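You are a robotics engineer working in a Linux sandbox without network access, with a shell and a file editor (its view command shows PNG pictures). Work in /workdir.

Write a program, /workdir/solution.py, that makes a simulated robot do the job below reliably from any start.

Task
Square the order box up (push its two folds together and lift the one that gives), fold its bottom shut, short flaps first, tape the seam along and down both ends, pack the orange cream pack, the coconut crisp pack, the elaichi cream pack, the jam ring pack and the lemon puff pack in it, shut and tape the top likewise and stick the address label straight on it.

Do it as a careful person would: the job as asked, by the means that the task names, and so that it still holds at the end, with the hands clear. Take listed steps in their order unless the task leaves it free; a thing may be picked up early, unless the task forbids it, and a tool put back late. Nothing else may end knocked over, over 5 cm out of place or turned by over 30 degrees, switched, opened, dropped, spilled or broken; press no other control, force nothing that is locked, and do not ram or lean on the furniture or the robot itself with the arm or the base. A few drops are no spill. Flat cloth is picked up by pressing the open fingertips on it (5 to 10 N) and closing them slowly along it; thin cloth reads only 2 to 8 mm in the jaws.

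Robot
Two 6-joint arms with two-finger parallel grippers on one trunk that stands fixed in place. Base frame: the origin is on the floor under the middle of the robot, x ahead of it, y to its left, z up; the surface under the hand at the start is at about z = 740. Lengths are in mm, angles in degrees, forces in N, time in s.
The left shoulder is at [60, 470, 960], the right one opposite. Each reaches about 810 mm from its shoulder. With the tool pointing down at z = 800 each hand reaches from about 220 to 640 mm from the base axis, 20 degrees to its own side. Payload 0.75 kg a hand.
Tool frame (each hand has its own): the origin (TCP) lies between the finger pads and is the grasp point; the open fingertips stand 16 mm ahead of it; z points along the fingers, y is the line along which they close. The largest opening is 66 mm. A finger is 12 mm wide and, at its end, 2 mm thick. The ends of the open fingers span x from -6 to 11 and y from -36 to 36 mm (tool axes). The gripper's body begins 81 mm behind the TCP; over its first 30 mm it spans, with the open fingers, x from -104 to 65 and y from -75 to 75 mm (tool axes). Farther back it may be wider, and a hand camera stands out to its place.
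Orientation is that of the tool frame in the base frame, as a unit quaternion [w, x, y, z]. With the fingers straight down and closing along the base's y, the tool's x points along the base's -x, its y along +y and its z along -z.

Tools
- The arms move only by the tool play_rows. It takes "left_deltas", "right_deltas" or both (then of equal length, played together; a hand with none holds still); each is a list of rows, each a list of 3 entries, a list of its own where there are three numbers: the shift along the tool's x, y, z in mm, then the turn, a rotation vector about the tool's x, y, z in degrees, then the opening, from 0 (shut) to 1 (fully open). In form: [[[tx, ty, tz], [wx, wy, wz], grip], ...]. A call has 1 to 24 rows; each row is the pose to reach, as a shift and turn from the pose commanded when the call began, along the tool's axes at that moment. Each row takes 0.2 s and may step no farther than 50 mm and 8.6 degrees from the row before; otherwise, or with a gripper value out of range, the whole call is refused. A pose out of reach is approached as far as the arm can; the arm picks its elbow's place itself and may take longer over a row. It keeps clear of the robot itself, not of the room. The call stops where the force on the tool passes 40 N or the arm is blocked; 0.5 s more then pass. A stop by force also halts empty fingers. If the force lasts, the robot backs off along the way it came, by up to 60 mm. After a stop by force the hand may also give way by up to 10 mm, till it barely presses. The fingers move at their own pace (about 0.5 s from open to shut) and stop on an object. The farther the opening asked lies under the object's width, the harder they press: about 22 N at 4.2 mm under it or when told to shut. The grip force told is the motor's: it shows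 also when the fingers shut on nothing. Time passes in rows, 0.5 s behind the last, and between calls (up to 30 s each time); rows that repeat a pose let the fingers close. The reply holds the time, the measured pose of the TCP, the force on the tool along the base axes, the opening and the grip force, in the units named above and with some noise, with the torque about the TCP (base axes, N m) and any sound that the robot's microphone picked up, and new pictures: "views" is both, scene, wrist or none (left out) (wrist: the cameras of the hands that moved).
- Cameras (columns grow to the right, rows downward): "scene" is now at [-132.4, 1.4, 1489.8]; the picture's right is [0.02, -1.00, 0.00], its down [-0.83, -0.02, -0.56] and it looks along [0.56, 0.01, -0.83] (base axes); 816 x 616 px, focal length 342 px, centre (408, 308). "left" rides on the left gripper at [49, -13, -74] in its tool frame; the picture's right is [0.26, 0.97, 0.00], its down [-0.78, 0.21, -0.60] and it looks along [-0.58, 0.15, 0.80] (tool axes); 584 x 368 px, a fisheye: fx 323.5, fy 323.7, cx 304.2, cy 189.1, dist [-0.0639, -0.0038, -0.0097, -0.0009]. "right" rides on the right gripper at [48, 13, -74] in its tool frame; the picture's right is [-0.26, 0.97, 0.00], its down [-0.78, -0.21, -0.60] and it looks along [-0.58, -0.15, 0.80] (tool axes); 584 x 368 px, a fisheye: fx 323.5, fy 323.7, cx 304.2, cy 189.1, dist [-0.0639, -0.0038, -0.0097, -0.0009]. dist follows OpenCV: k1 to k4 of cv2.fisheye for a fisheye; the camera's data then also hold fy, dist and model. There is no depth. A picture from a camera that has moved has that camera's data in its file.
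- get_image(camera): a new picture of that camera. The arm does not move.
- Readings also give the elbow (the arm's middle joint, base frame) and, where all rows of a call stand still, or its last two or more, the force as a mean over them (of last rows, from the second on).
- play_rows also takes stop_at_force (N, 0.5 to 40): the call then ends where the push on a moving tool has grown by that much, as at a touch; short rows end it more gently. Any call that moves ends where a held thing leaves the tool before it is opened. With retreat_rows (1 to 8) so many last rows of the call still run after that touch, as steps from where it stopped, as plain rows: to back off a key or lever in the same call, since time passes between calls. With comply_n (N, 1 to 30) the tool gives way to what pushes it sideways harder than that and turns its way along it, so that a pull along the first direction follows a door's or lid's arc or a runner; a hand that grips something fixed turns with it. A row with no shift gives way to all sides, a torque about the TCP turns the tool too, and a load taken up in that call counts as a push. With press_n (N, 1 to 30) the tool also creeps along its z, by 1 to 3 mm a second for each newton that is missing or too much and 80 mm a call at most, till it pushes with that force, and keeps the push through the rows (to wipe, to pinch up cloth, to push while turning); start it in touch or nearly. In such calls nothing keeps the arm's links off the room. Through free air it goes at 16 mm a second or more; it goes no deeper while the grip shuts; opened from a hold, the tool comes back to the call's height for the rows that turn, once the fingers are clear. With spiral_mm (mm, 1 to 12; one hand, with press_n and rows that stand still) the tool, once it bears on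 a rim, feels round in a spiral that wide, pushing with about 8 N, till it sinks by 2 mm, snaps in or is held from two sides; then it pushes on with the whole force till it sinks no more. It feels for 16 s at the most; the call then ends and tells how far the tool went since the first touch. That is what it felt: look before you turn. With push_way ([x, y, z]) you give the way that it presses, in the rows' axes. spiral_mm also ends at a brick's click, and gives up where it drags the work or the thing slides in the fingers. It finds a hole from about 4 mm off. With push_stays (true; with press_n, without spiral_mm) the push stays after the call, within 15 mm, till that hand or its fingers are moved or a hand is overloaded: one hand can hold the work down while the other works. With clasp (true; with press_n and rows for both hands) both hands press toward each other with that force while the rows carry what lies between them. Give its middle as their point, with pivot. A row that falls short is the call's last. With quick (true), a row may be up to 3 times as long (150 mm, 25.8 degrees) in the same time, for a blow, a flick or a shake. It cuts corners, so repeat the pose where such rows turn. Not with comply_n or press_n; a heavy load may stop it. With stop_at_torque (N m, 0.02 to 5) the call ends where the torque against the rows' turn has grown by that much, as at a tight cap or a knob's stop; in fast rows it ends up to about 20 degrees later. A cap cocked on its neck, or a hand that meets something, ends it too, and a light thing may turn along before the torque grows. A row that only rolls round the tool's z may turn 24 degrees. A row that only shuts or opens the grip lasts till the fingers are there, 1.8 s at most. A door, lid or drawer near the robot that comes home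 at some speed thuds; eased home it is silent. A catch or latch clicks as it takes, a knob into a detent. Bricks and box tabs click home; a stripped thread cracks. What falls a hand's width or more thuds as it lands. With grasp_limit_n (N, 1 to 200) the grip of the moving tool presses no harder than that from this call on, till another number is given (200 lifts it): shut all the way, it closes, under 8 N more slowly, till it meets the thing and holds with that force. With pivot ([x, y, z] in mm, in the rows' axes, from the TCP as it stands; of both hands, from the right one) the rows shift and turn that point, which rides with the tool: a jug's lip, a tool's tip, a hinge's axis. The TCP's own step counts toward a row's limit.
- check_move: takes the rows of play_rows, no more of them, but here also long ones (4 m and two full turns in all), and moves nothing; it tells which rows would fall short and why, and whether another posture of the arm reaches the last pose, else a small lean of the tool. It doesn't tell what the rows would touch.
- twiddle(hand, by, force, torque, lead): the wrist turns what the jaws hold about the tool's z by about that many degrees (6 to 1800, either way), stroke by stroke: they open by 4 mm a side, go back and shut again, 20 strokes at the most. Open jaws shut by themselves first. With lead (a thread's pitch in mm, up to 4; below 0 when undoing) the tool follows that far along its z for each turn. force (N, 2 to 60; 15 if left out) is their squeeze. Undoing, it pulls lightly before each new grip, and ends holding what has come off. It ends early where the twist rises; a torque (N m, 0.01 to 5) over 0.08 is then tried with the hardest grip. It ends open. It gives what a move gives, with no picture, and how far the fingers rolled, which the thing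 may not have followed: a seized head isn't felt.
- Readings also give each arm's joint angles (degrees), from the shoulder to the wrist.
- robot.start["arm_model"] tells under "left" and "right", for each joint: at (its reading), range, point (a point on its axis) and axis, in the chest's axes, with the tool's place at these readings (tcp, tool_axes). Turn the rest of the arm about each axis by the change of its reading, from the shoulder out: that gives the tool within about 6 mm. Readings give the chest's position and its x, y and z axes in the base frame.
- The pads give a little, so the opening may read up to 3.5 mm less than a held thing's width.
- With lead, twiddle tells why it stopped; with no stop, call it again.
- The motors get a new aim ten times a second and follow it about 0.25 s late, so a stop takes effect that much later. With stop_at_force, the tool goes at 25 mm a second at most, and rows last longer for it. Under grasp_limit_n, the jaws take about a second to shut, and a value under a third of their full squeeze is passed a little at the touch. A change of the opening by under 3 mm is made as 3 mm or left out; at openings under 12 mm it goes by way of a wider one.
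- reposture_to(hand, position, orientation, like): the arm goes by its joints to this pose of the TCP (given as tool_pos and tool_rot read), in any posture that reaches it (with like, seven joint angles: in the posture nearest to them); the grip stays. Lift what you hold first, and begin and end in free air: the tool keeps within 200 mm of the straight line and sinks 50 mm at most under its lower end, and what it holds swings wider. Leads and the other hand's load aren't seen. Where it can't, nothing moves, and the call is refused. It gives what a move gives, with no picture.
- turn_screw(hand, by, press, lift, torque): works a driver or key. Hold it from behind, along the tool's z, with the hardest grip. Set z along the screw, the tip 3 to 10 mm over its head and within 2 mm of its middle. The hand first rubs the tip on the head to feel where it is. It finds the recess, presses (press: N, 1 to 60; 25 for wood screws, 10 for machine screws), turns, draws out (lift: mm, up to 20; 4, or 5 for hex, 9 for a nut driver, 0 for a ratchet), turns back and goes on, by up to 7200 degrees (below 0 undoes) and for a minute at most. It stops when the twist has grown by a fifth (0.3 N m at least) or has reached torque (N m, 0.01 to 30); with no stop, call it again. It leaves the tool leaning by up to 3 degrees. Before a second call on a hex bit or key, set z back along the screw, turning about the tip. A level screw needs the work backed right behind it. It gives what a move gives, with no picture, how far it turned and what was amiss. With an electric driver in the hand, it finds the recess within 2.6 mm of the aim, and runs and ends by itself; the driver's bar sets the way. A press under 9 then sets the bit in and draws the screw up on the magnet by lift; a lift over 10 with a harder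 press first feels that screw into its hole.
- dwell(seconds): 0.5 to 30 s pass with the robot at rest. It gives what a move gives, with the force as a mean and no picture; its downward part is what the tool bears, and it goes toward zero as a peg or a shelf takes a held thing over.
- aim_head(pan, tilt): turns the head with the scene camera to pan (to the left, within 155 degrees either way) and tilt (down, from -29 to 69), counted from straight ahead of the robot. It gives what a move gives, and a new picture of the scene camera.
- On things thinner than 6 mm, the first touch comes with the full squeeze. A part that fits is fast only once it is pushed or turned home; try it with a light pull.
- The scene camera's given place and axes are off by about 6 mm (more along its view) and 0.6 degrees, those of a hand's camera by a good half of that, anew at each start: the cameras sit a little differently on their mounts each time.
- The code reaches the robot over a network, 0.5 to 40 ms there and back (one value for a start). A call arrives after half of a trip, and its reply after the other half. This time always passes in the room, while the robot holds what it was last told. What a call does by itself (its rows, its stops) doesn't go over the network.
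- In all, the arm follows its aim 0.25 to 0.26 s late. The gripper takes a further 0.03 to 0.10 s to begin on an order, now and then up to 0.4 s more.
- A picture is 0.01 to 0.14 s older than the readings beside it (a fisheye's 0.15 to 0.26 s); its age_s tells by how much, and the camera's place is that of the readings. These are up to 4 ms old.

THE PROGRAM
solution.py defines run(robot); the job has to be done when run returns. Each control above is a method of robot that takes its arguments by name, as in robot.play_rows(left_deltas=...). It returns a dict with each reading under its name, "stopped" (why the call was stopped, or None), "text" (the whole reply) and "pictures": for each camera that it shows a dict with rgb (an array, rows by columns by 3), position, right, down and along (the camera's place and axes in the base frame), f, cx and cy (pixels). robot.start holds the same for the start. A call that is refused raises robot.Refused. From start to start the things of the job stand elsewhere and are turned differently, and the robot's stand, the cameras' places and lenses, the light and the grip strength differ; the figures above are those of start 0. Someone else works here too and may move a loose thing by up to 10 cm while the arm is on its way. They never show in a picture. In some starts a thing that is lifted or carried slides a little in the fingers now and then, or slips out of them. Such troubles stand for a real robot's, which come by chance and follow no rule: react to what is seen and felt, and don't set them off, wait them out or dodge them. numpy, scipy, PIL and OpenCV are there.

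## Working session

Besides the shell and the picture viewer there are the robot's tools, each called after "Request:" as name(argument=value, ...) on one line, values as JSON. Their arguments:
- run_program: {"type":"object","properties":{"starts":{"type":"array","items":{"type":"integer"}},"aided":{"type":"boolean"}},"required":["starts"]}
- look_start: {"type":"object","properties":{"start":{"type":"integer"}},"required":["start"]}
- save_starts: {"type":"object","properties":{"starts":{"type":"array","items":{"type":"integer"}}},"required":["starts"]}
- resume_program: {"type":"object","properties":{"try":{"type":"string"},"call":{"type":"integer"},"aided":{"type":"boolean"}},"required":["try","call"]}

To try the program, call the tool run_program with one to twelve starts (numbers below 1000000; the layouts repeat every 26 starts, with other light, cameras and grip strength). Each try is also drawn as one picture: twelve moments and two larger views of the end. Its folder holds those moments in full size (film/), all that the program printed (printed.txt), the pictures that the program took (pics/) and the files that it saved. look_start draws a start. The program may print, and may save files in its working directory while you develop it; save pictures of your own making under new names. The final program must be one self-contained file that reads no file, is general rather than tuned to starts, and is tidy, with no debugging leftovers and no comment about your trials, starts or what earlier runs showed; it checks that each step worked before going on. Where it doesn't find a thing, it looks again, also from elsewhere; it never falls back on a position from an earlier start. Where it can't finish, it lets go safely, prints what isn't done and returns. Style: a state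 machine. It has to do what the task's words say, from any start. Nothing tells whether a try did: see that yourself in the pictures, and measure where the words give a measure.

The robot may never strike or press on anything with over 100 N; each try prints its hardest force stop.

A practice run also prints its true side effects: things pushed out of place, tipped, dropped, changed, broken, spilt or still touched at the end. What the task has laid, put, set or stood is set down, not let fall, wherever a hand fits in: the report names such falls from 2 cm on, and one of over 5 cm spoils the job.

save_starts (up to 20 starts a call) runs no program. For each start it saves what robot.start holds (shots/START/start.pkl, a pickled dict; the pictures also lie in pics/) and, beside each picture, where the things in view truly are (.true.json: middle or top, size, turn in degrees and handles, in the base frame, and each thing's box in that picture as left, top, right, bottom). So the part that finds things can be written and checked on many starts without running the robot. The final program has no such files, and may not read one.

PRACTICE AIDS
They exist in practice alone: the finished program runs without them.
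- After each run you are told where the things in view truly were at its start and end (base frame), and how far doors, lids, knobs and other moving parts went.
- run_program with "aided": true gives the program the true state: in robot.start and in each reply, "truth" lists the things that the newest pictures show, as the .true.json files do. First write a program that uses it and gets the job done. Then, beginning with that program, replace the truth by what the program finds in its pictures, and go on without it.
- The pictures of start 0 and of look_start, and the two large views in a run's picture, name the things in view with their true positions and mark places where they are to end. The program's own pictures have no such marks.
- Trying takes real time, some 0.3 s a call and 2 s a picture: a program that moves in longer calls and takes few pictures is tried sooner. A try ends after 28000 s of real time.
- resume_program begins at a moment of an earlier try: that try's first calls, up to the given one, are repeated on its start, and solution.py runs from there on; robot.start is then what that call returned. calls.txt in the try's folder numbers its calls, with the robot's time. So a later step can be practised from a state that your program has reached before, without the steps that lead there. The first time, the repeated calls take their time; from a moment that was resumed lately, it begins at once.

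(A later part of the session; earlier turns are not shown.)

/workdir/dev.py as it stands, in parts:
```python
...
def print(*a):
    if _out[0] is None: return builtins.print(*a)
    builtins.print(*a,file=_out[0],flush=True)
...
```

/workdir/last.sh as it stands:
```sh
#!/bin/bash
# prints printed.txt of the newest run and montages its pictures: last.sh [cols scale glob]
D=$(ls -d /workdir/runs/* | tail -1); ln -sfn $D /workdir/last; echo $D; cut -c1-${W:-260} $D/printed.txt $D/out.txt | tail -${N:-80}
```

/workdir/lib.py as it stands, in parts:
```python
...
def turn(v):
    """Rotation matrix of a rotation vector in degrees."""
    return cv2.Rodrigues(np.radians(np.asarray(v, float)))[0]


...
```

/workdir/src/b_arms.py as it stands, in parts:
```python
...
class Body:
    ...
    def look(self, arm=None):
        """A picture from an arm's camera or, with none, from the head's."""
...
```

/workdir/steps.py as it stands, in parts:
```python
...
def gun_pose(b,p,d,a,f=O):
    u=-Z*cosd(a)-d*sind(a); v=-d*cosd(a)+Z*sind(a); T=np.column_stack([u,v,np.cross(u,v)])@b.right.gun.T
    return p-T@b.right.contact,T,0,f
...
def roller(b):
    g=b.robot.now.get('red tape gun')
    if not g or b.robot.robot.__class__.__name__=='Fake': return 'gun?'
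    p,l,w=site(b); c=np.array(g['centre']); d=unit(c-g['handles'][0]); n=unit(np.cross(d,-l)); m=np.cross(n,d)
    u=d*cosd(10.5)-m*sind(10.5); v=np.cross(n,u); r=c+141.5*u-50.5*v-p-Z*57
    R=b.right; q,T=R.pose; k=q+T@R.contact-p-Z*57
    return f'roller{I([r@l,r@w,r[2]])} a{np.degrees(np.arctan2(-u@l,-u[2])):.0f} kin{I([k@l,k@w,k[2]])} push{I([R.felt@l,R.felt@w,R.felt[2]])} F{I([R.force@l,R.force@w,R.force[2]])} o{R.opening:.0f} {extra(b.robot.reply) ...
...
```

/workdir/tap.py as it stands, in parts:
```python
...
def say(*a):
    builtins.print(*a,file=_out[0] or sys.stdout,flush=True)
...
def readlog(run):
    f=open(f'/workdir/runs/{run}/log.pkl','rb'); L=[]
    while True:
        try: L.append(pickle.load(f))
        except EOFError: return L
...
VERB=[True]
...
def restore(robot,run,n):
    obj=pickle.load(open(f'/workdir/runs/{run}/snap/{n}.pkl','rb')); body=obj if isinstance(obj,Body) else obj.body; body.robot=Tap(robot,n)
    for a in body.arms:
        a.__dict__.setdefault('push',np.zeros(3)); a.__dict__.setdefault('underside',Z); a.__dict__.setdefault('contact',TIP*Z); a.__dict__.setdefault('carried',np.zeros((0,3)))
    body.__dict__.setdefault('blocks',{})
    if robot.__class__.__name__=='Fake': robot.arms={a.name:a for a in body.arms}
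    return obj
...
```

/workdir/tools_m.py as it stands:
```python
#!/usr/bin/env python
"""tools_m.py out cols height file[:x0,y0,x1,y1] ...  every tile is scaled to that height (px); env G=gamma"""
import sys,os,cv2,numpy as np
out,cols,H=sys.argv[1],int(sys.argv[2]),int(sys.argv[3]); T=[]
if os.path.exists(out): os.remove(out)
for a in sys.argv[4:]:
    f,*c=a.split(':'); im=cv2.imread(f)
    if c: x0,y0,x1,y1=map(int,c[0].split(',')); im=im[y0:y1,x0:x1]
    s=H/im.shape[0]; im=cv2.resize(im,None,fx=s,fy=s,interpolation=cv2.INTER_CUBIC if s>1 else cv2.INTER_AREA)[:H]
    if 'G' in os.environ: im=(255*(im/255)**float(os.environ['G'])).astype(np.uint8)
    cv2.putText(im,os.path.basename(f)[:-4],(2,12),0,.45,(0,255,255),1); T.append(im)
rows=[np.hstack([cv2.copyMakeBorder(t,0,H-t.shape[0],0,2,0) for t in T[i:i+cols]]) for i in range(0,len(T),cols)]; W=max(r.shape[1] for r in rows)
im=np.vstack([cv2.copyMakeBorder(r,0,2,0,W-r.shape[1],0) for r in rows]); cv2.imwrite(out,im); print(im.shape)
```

View /workdir/tmp/m.png

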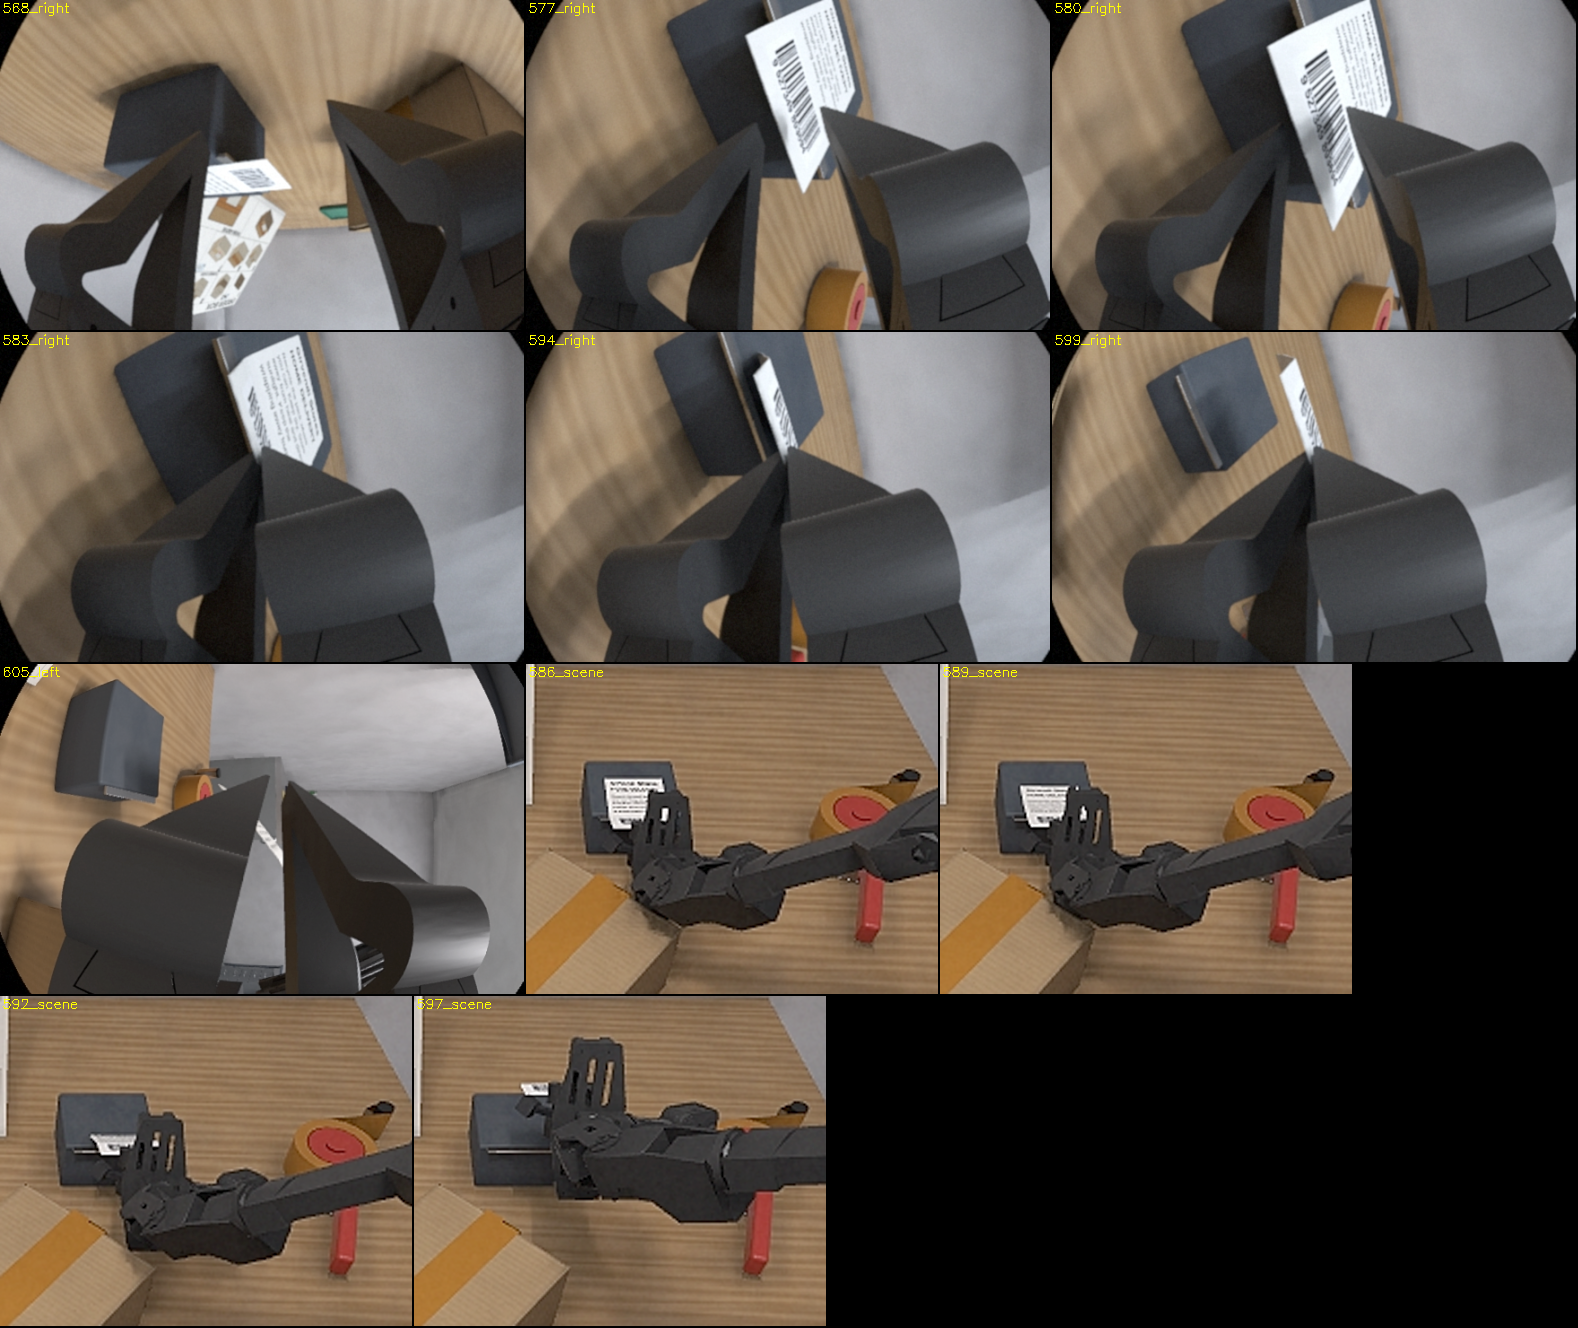

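```bash
cd /workdir && G=.8 ./tools_m.py tmp/m.png 3 300 runs/062_start1/p/563_scene.png:320,220,560,370 runs/065_start1/p/563_scene.png:320,220,560,370 runs/065_start1/p/586_scene.png:320,220,560,370; python - <<'E'
import sys; sys.path.insert(0,'/workdir')
from tap import *
for run,n in(('062_start1',531),('063_start1',531),('064_start1',531),('062_start1',563),('065_start1',563),('061_start1',497),('062_start1',497)):
    e=[e for e in readlog(run) if e['n']==n][0]; r=e['r']; print(run,n,r.get('time'),r.get('right_tool_pos'),r.get('right_wrist_force'),r.get('heard'),[t['centre'] for t in r['truth'] if 'gun' in t['name']])
E
grep -E "^ *(51[3-9]|53[0-4])\b" runs/062_start1/calls.txt | cut -c1-150;  grep -E "^ *(51[3-9]|53[0-4])\b" runs/065_start1/calls.txt | cut -c1-150
```

```text
(302, 1446, 3)
062_start1 531 871.3 [371.4, -56.4, 1054.7] [-0.5, 1.9, 8.0] snap, rip [[400.0, -96.0, 1011.0]]
063_start1 531 870.8 [372.2, -57.1, 1054.3] [-1.0, 1.4, 7.2] None [[401.0, -96.0, 1011.0]]
064_start1 531 870.8 [372.2, -57.1, 1054.3] [-1.0, 1.4, 7.2] None [[401.0, -96.0, 1011.0]]
062_start1 563 None None None None []
065_start1 563 924.4 [257.2, -523.5, 1098.5] [-0.4, -0.1, -1.7] None []
061_start1 497 None None None None [[427.0, -462.0, 823.0]]
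062_start1 497 823.2 [368.0, -463.4, 819.1] [0.0, 0.6, -4.4] None [[427.0, -462.0, 823.0]]
513 846.9 s get_image
514 848.3 s play_rows
515 849.6 s play_rows
516 851.2 s play_rows
517 852.9 s play_rows
518 854.2 s play_rows
519 855.6 s play_rows
530 870.0 s play_rows
531 871.3 s play_rows
532 874.3 s play_rows
533 877.6 s play_rows
534 880.2 s play_rows
513 846.9 s get_image
514 848.3 s play_rows
515 849.6 s play_rows
516 851.2 s play_rows
517 852.9 s play_rows
518 854.2 s play_rows
519 855.6 s play_rows
530 870.0 s play_rows
531 870.8 s play_rows
532 873.8 s play_rows
533 877.1 s play_rows
534 879.7 s play_rows
```

View /workdir/tmp/m.png

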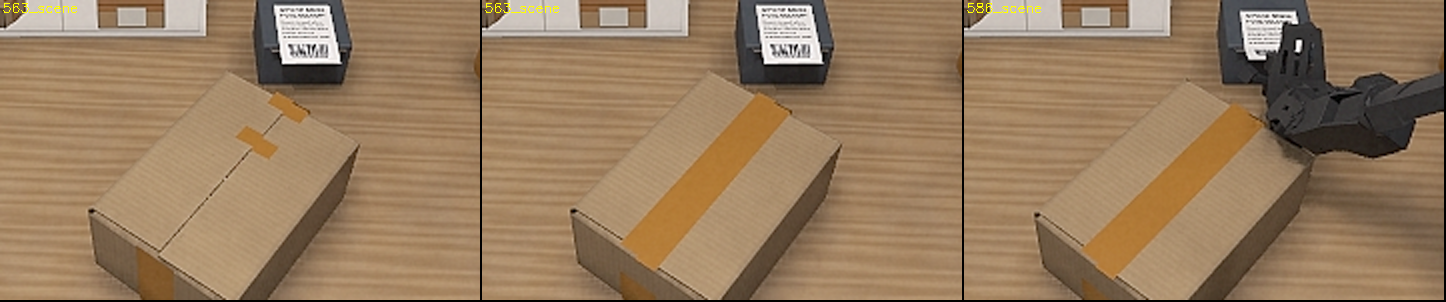

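```bash
cd /workdir && cat > solution.py <<'E'
import sys; sys.path.insert(0,'/workdir')
from steps import *
import steps
@guard
def run(robot):
    b=restore(robot,'062_start1',531); L,R=b.arms; VERB[0]=False; fake=robot.__class__.__name__=='Fake'
    l=turn(Z*142.3)[:,0]; w=np.cross(Z,l); p=vec(370,-69,795); steps.site=lambda b:(p,l,w); top=p+Z*57
    def at(e,z,fz): return gun_pose(b,top+l*e+Z*z,l,20,-Z*fz)
    def go(e,z,f,step=8):
        b.go(R,at(e,z,f),step=step,wait=1); r=roller(b); h=b.robot.reply.get('heard','').replace('rip','R').replace('snap','S').replace(', ','')
        return f"{e}/{z}/{f}>{r[7:].split(' ')[0]},F{R.force[2]:.0f}:{h}"
    def trial(name,*K):
        out=[go(K[0][0],30,0,20),go(K[0][0],13,0)]+[go(*k) for k in K]; e=K[-1][0]; out+=[go(e,13,0),go(e,135,0,20)]; say(name,' | '.join(out[1:]))
    go(-48,135,0,20)
    trial('a7',(-40,12,7),(30,12,7),(90,12,7))
    trial('b11',(-40,12,11),(30,12,11),(90,12,11))
    trial('back',(-40,12,11),(0,12,11),(-20,12,11),(40,12,11),(90,12,11))
    trial('backfirst',(-20,12,11),(-40,12,11),(30,12,11),(90,12,11))
    trial('skip30',(-40,12,11),(-10,12,11),(-10,25,0),(20,25,0),(20,12,0),(20,12,11),(90,12,11))
    trial('skip65',(-40,12,11),(-20,12,11),(-20,25,0),(45,25,0),(45,12,0),(45,12,11),(100,12,11))
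    trial('drop',(-40,12,11),(-15,12,11),(-10,13,1),(30,13,1),(40,12,11),(100,12,11))
    trial('fast',(-40,12,11),(90,12,11,22))
    trial('a7',(-40,12,7),(30,12,7),(90,12,7))
    trial('a5',(-40,12,5),(30,12,5),(90,12,5))
    trial('a9',(-40,12,9),(30,12,9),(90,12,9))
    b.look()
E
python dry.py 062_start1 531 | cut -c1-260
```

```text
dry ok, 167 s,  {'hands': (6, [67, 20, 13, 10], ['(389 23 864)', '(324 -16 1089)']), 'table': (93, [67, 22, 13, 10], ''), 'stand': (85, [67, 20, 13, 10], ''), 'pitch': (25, [67, 25, 13, 10], ''), 'room': (20, [67, 14, 10], '')}
```

Request:
resume_program(try="062_start1", call=531, aided=true)

```text
start 1: the program ran to its end; ended at 1042 s after 93 calls; force stops 0; side effects: order box front top is still touched; order gun is still touched; picture: runs/066_start1/film.png
truly, at the start (base frame, mm): order box middle [421.0, 104.0, 742.0], turned -84.0 degrees; orange cream pack middle [313.0, 355.0, 766.0], turned -84.0 degrees; order box inside top [374.0, 99.0, 833.0], turned -84.0 degrees; coconut crisp pack middle [376.0, 367.0, 766.0], turned -87.0 degrees; elaichi cream pack middle [440.0, 367.0, 766.0], turned -83.0 degrees; jam ring pack middle [503.0, 379.0, 766.0], turned -86.0 degrees; lemon puff pack middle [568.0, 379.0, 766.0], turned -84.0 degrees; address label middle [637.0, -190.0, 815.0], turned -90.0 degrees; order box back bottom flap middle [340.0, -85.0, 752.0], turned to 0.0 degrees (shut 90.0, open 0.0); order box back wall middle [438.0, -75.0, 752.0], turned to 178.0 degrees (shut 90.0, open 0.0); order box front bottom flap middle [322.0, 94.0, 742.0], turned to 0.0 degrees (shut 90.0, open 0.0); order box left bottom flap middle [322.0, 135.0, 749.0], turned to 0.0 degrees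 (shut 90.0, open 0.0); order box left wall middle [417.0, 144.0, 749.0], turned to 2.0 degrees (shut 90.0, open 0.0); order tray middle [440.0, 370.0, 746.0], turned -85.0 degrees; order box back top flap middle [537.0, -65.0, 752.0], turned to 0.0 degrees (shut 90.0, open 0.0); order box front top flap middle [519.0, 114.0, 742.0], turned to 0.0 degrees (shut 90.0, open 0.0)
truly, at the end (base frame, mm): order box middle [428.0, 3.0, 795.0], turned -37.0 degrees; address label middle [637.0, -190.0, 815.0], turned -90.0 degrees; order box front top flap middle [400.0, -34.0, 848.0], turned to 90.1 degrees (shut 90.0, open 0.0); red tape gun middle [298.0, -17.0, 1134.0], turned -34.0 degrees; order box left top flap middle [301.0, -18.0, 844.0], turned to 89.9 degrees (shut 90.0, open 0.0); order box back top flap middle [340.0, -104.0, 848.0], turned to 90.1 degrees (shut 90.0, open 0.0); order box left wall middle [265.0, 11.0, 795.0], turned to 91.5 degrees (shut 90.0, open 0.0); order box back wall middle [313.0, -141.0, 795.0], turned to 88.5 degrees (shut 90.0, open 0.0); label feeder middle [663.0, -190.0, 777.0], turned -90.0 degrees; order tray middle [440.0, 370.0, 746.0], turned -85.0 degrees; order box leaflet middle [808.0, 150.0, 873.0], turned -90.0 degrees
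truly, parts that move: order box back bottom flap turns from 90 (shut) to 0 (open) degrees: 0 at the start, 0 to 0 on the way, 0 at the end; order box back wall turns from 90 (shut) to 0 (open) degrees: 178 at the start, 88.4 to 178 on the way, 88.5 at the end; order box front bottom flap turns from 90 (shut) to 0 (open) degrees: 0 at the start, 0 to 0 on the way, 0 at the end; order box left bottom flap turns from 90 (shut) to 0 (open) degrees: 0 at the start, 0 to 0 on the way, 0 at the end; order box left wall turns from 90 (shut) to 0 (open) degrees: 2 at the start, 2 to 91.6 on the way, 91.5 at the end; order box back top flap turns from 90 (shut) to 0 (open) degrees: 0 at the start, 0 to 90.1 on the way, 90.1 at the end; order box front top flap turns from 90 (shut) to 0 (open) degrees: 0 at the start, 0 to 90.3 on the way, 90.1 at the end; order box left top flap turns from 90 (shut) to 0 (open) degrees: 90 at the start, 89.9 to 90 on the way, 89.9 at the end
```

```bash
cd /workdir && W=400 ./last.sh
```

```text
/workdir/runs/066_start1
a7 -40/13/0>-47,F-0:R | -40/12/7>-48,F9: | 30/12/7>13,F3:RR | 90/12/7>75,F1:RR | 90/13/0>76,F-4: | 90/135/0>84,F-6:S
b11 -40/13/0>-49,F-0: | -40/12/11>-48,F13:R | 30/12/11>1,F5:RR | 90/12/11>60,F5:R | 90/13/0>75,F-4:R | 90/135/0>82,F-6:S
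back -40/13/0>-48,F-0: | -40/12/11>-51,F12:R | 0/12/11>-29,F6:R | -20/12/11>-28,F6: | 40/12/11>10,F5:R | 90/12/11>62,F5:R | 90/13/0>74,F-4:R | 90/135/0>84,F-6:S
backfirst -20/13/0>-33,F-2: | -20/12/11>-35,F12:R | -40/12/11>-45,F6: | 30/12/11>-2,F5:R | 90/12/11>60,F4:R | 90/13/0>71,F-3:R | 90/135/0>82,F-6:S
skip30 -40/13/0>-50,F-1: | -40/12/11>-52,F12:R | -10/12/11>-38,F5:R | -10/25/0>-20,F-7: | 20/25/0>7,F-5: | 20/12/0>7,F0: | 20/12/11>5,F11:R | 90/12/11>61,F5:R | 90/13/0>74,F-4:R | 90/135/0>81,F-6:S
skip65 -40/13/0>-52,F-1: | -40/12/11>-54,F12:R | -20/12/11>-49,F5: | -20/25/0>-31,F-6:R | 45/25/0>31,F-6: | 45/12/0>33,F0: | 45/12/11>31,F11:SR | 100/12/11>69,F5:R | 100/13/0>80,F-4: | 100/135/0>92,F-7:S
drop -40/13/0>-56,F0: | -40/12/11>-54,F12:R | -15/12/11>-43,F5:R | -10/13/1>-26,F-4: | 30/13/1>19,F-5: | 40/12/11>21,F4:SR | 100/12/11>71,F5:R | 100/13/0>80,F-4: | 100/135/0>91,F-6:S
fast -40/13/0>-55,F-0: | -40/12/11>-55,F12:R | 90/12/11>64,F6:RR | 90/13/0>72,F-3: | 90/135/0>84,F-6:S
a7 -40/13/0>-52,F0:R | -40/12/7>-52,F8: | 30/12/7>11,F2:RR | 90/12/7>70,F2:RR | 90/13/0>78,F-6: | 90/135/0>82,F-7:S
a5 -40/13/0>-51,F0: | -40/12/5>-52,F6:R | 30/12/5>15,F-0:RR | 90/12/5>75,F0:RR | 90/13/0>80,F-5: | 90/135/0>84,F-6:S
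a9 -40/13/0>-52,F-0:R | -40/12/9>-51,F11: | 30/12/9>6,F4:RR | 90/12/9>69,F3:RR | 90/13/0>75,F-3: | 90/135/0>81,F-6:S
```

```bash
cd /workdir; ls; wc -l src/*.py steps.py tap.py dry.py; cat build.sh last.sh show.sh
```

```text
__pycache__
build.sh
cams.py
dev.py
dry.py
last
last.sh
lib.py
pics
recal.py
runs
sfm.py
shots
show.sh
solution.py
src
start0
steps.py
tap.py
tmp
tools_m.py
  157 src/a_geom.py
  210 src/b_arms.py
  138 src/c_calib.py
  117 src/d_paths.py
  252 steps.py
  118 tap.py
   63 dry.py
 1055 total
#!/bin/bash
cat /workdir/src/[a-z]_*.py > /workdir/lib.py
#!/bin/bash
# prints printed.txt of the newest run and montages its pictures: last.sh [cols scale glob]
D=$(ls -d /workdir/runs/* | tail -1); ln -sfn $D /workdir/last; echo $D; cut -c1-${W:-260} $D/printed.txt $D/out.txt | tail -${N:-80}
#!/bin/bash
N=${N:-100} W=${W:-330} /workdir/last.sh | sed -E 's/ (bbf|fbf|lbf|rbf)=90//g; s/ [lr]w=9[12]//g; s/ lag\([^)]*\)//g; s/ F\([^)]*\)//g; s/ w\/-?0 h\/(90|89)//' | grep -vE '^(left|right)'; ls /workdir/last/p | grep png | tr '\n' ' '
```

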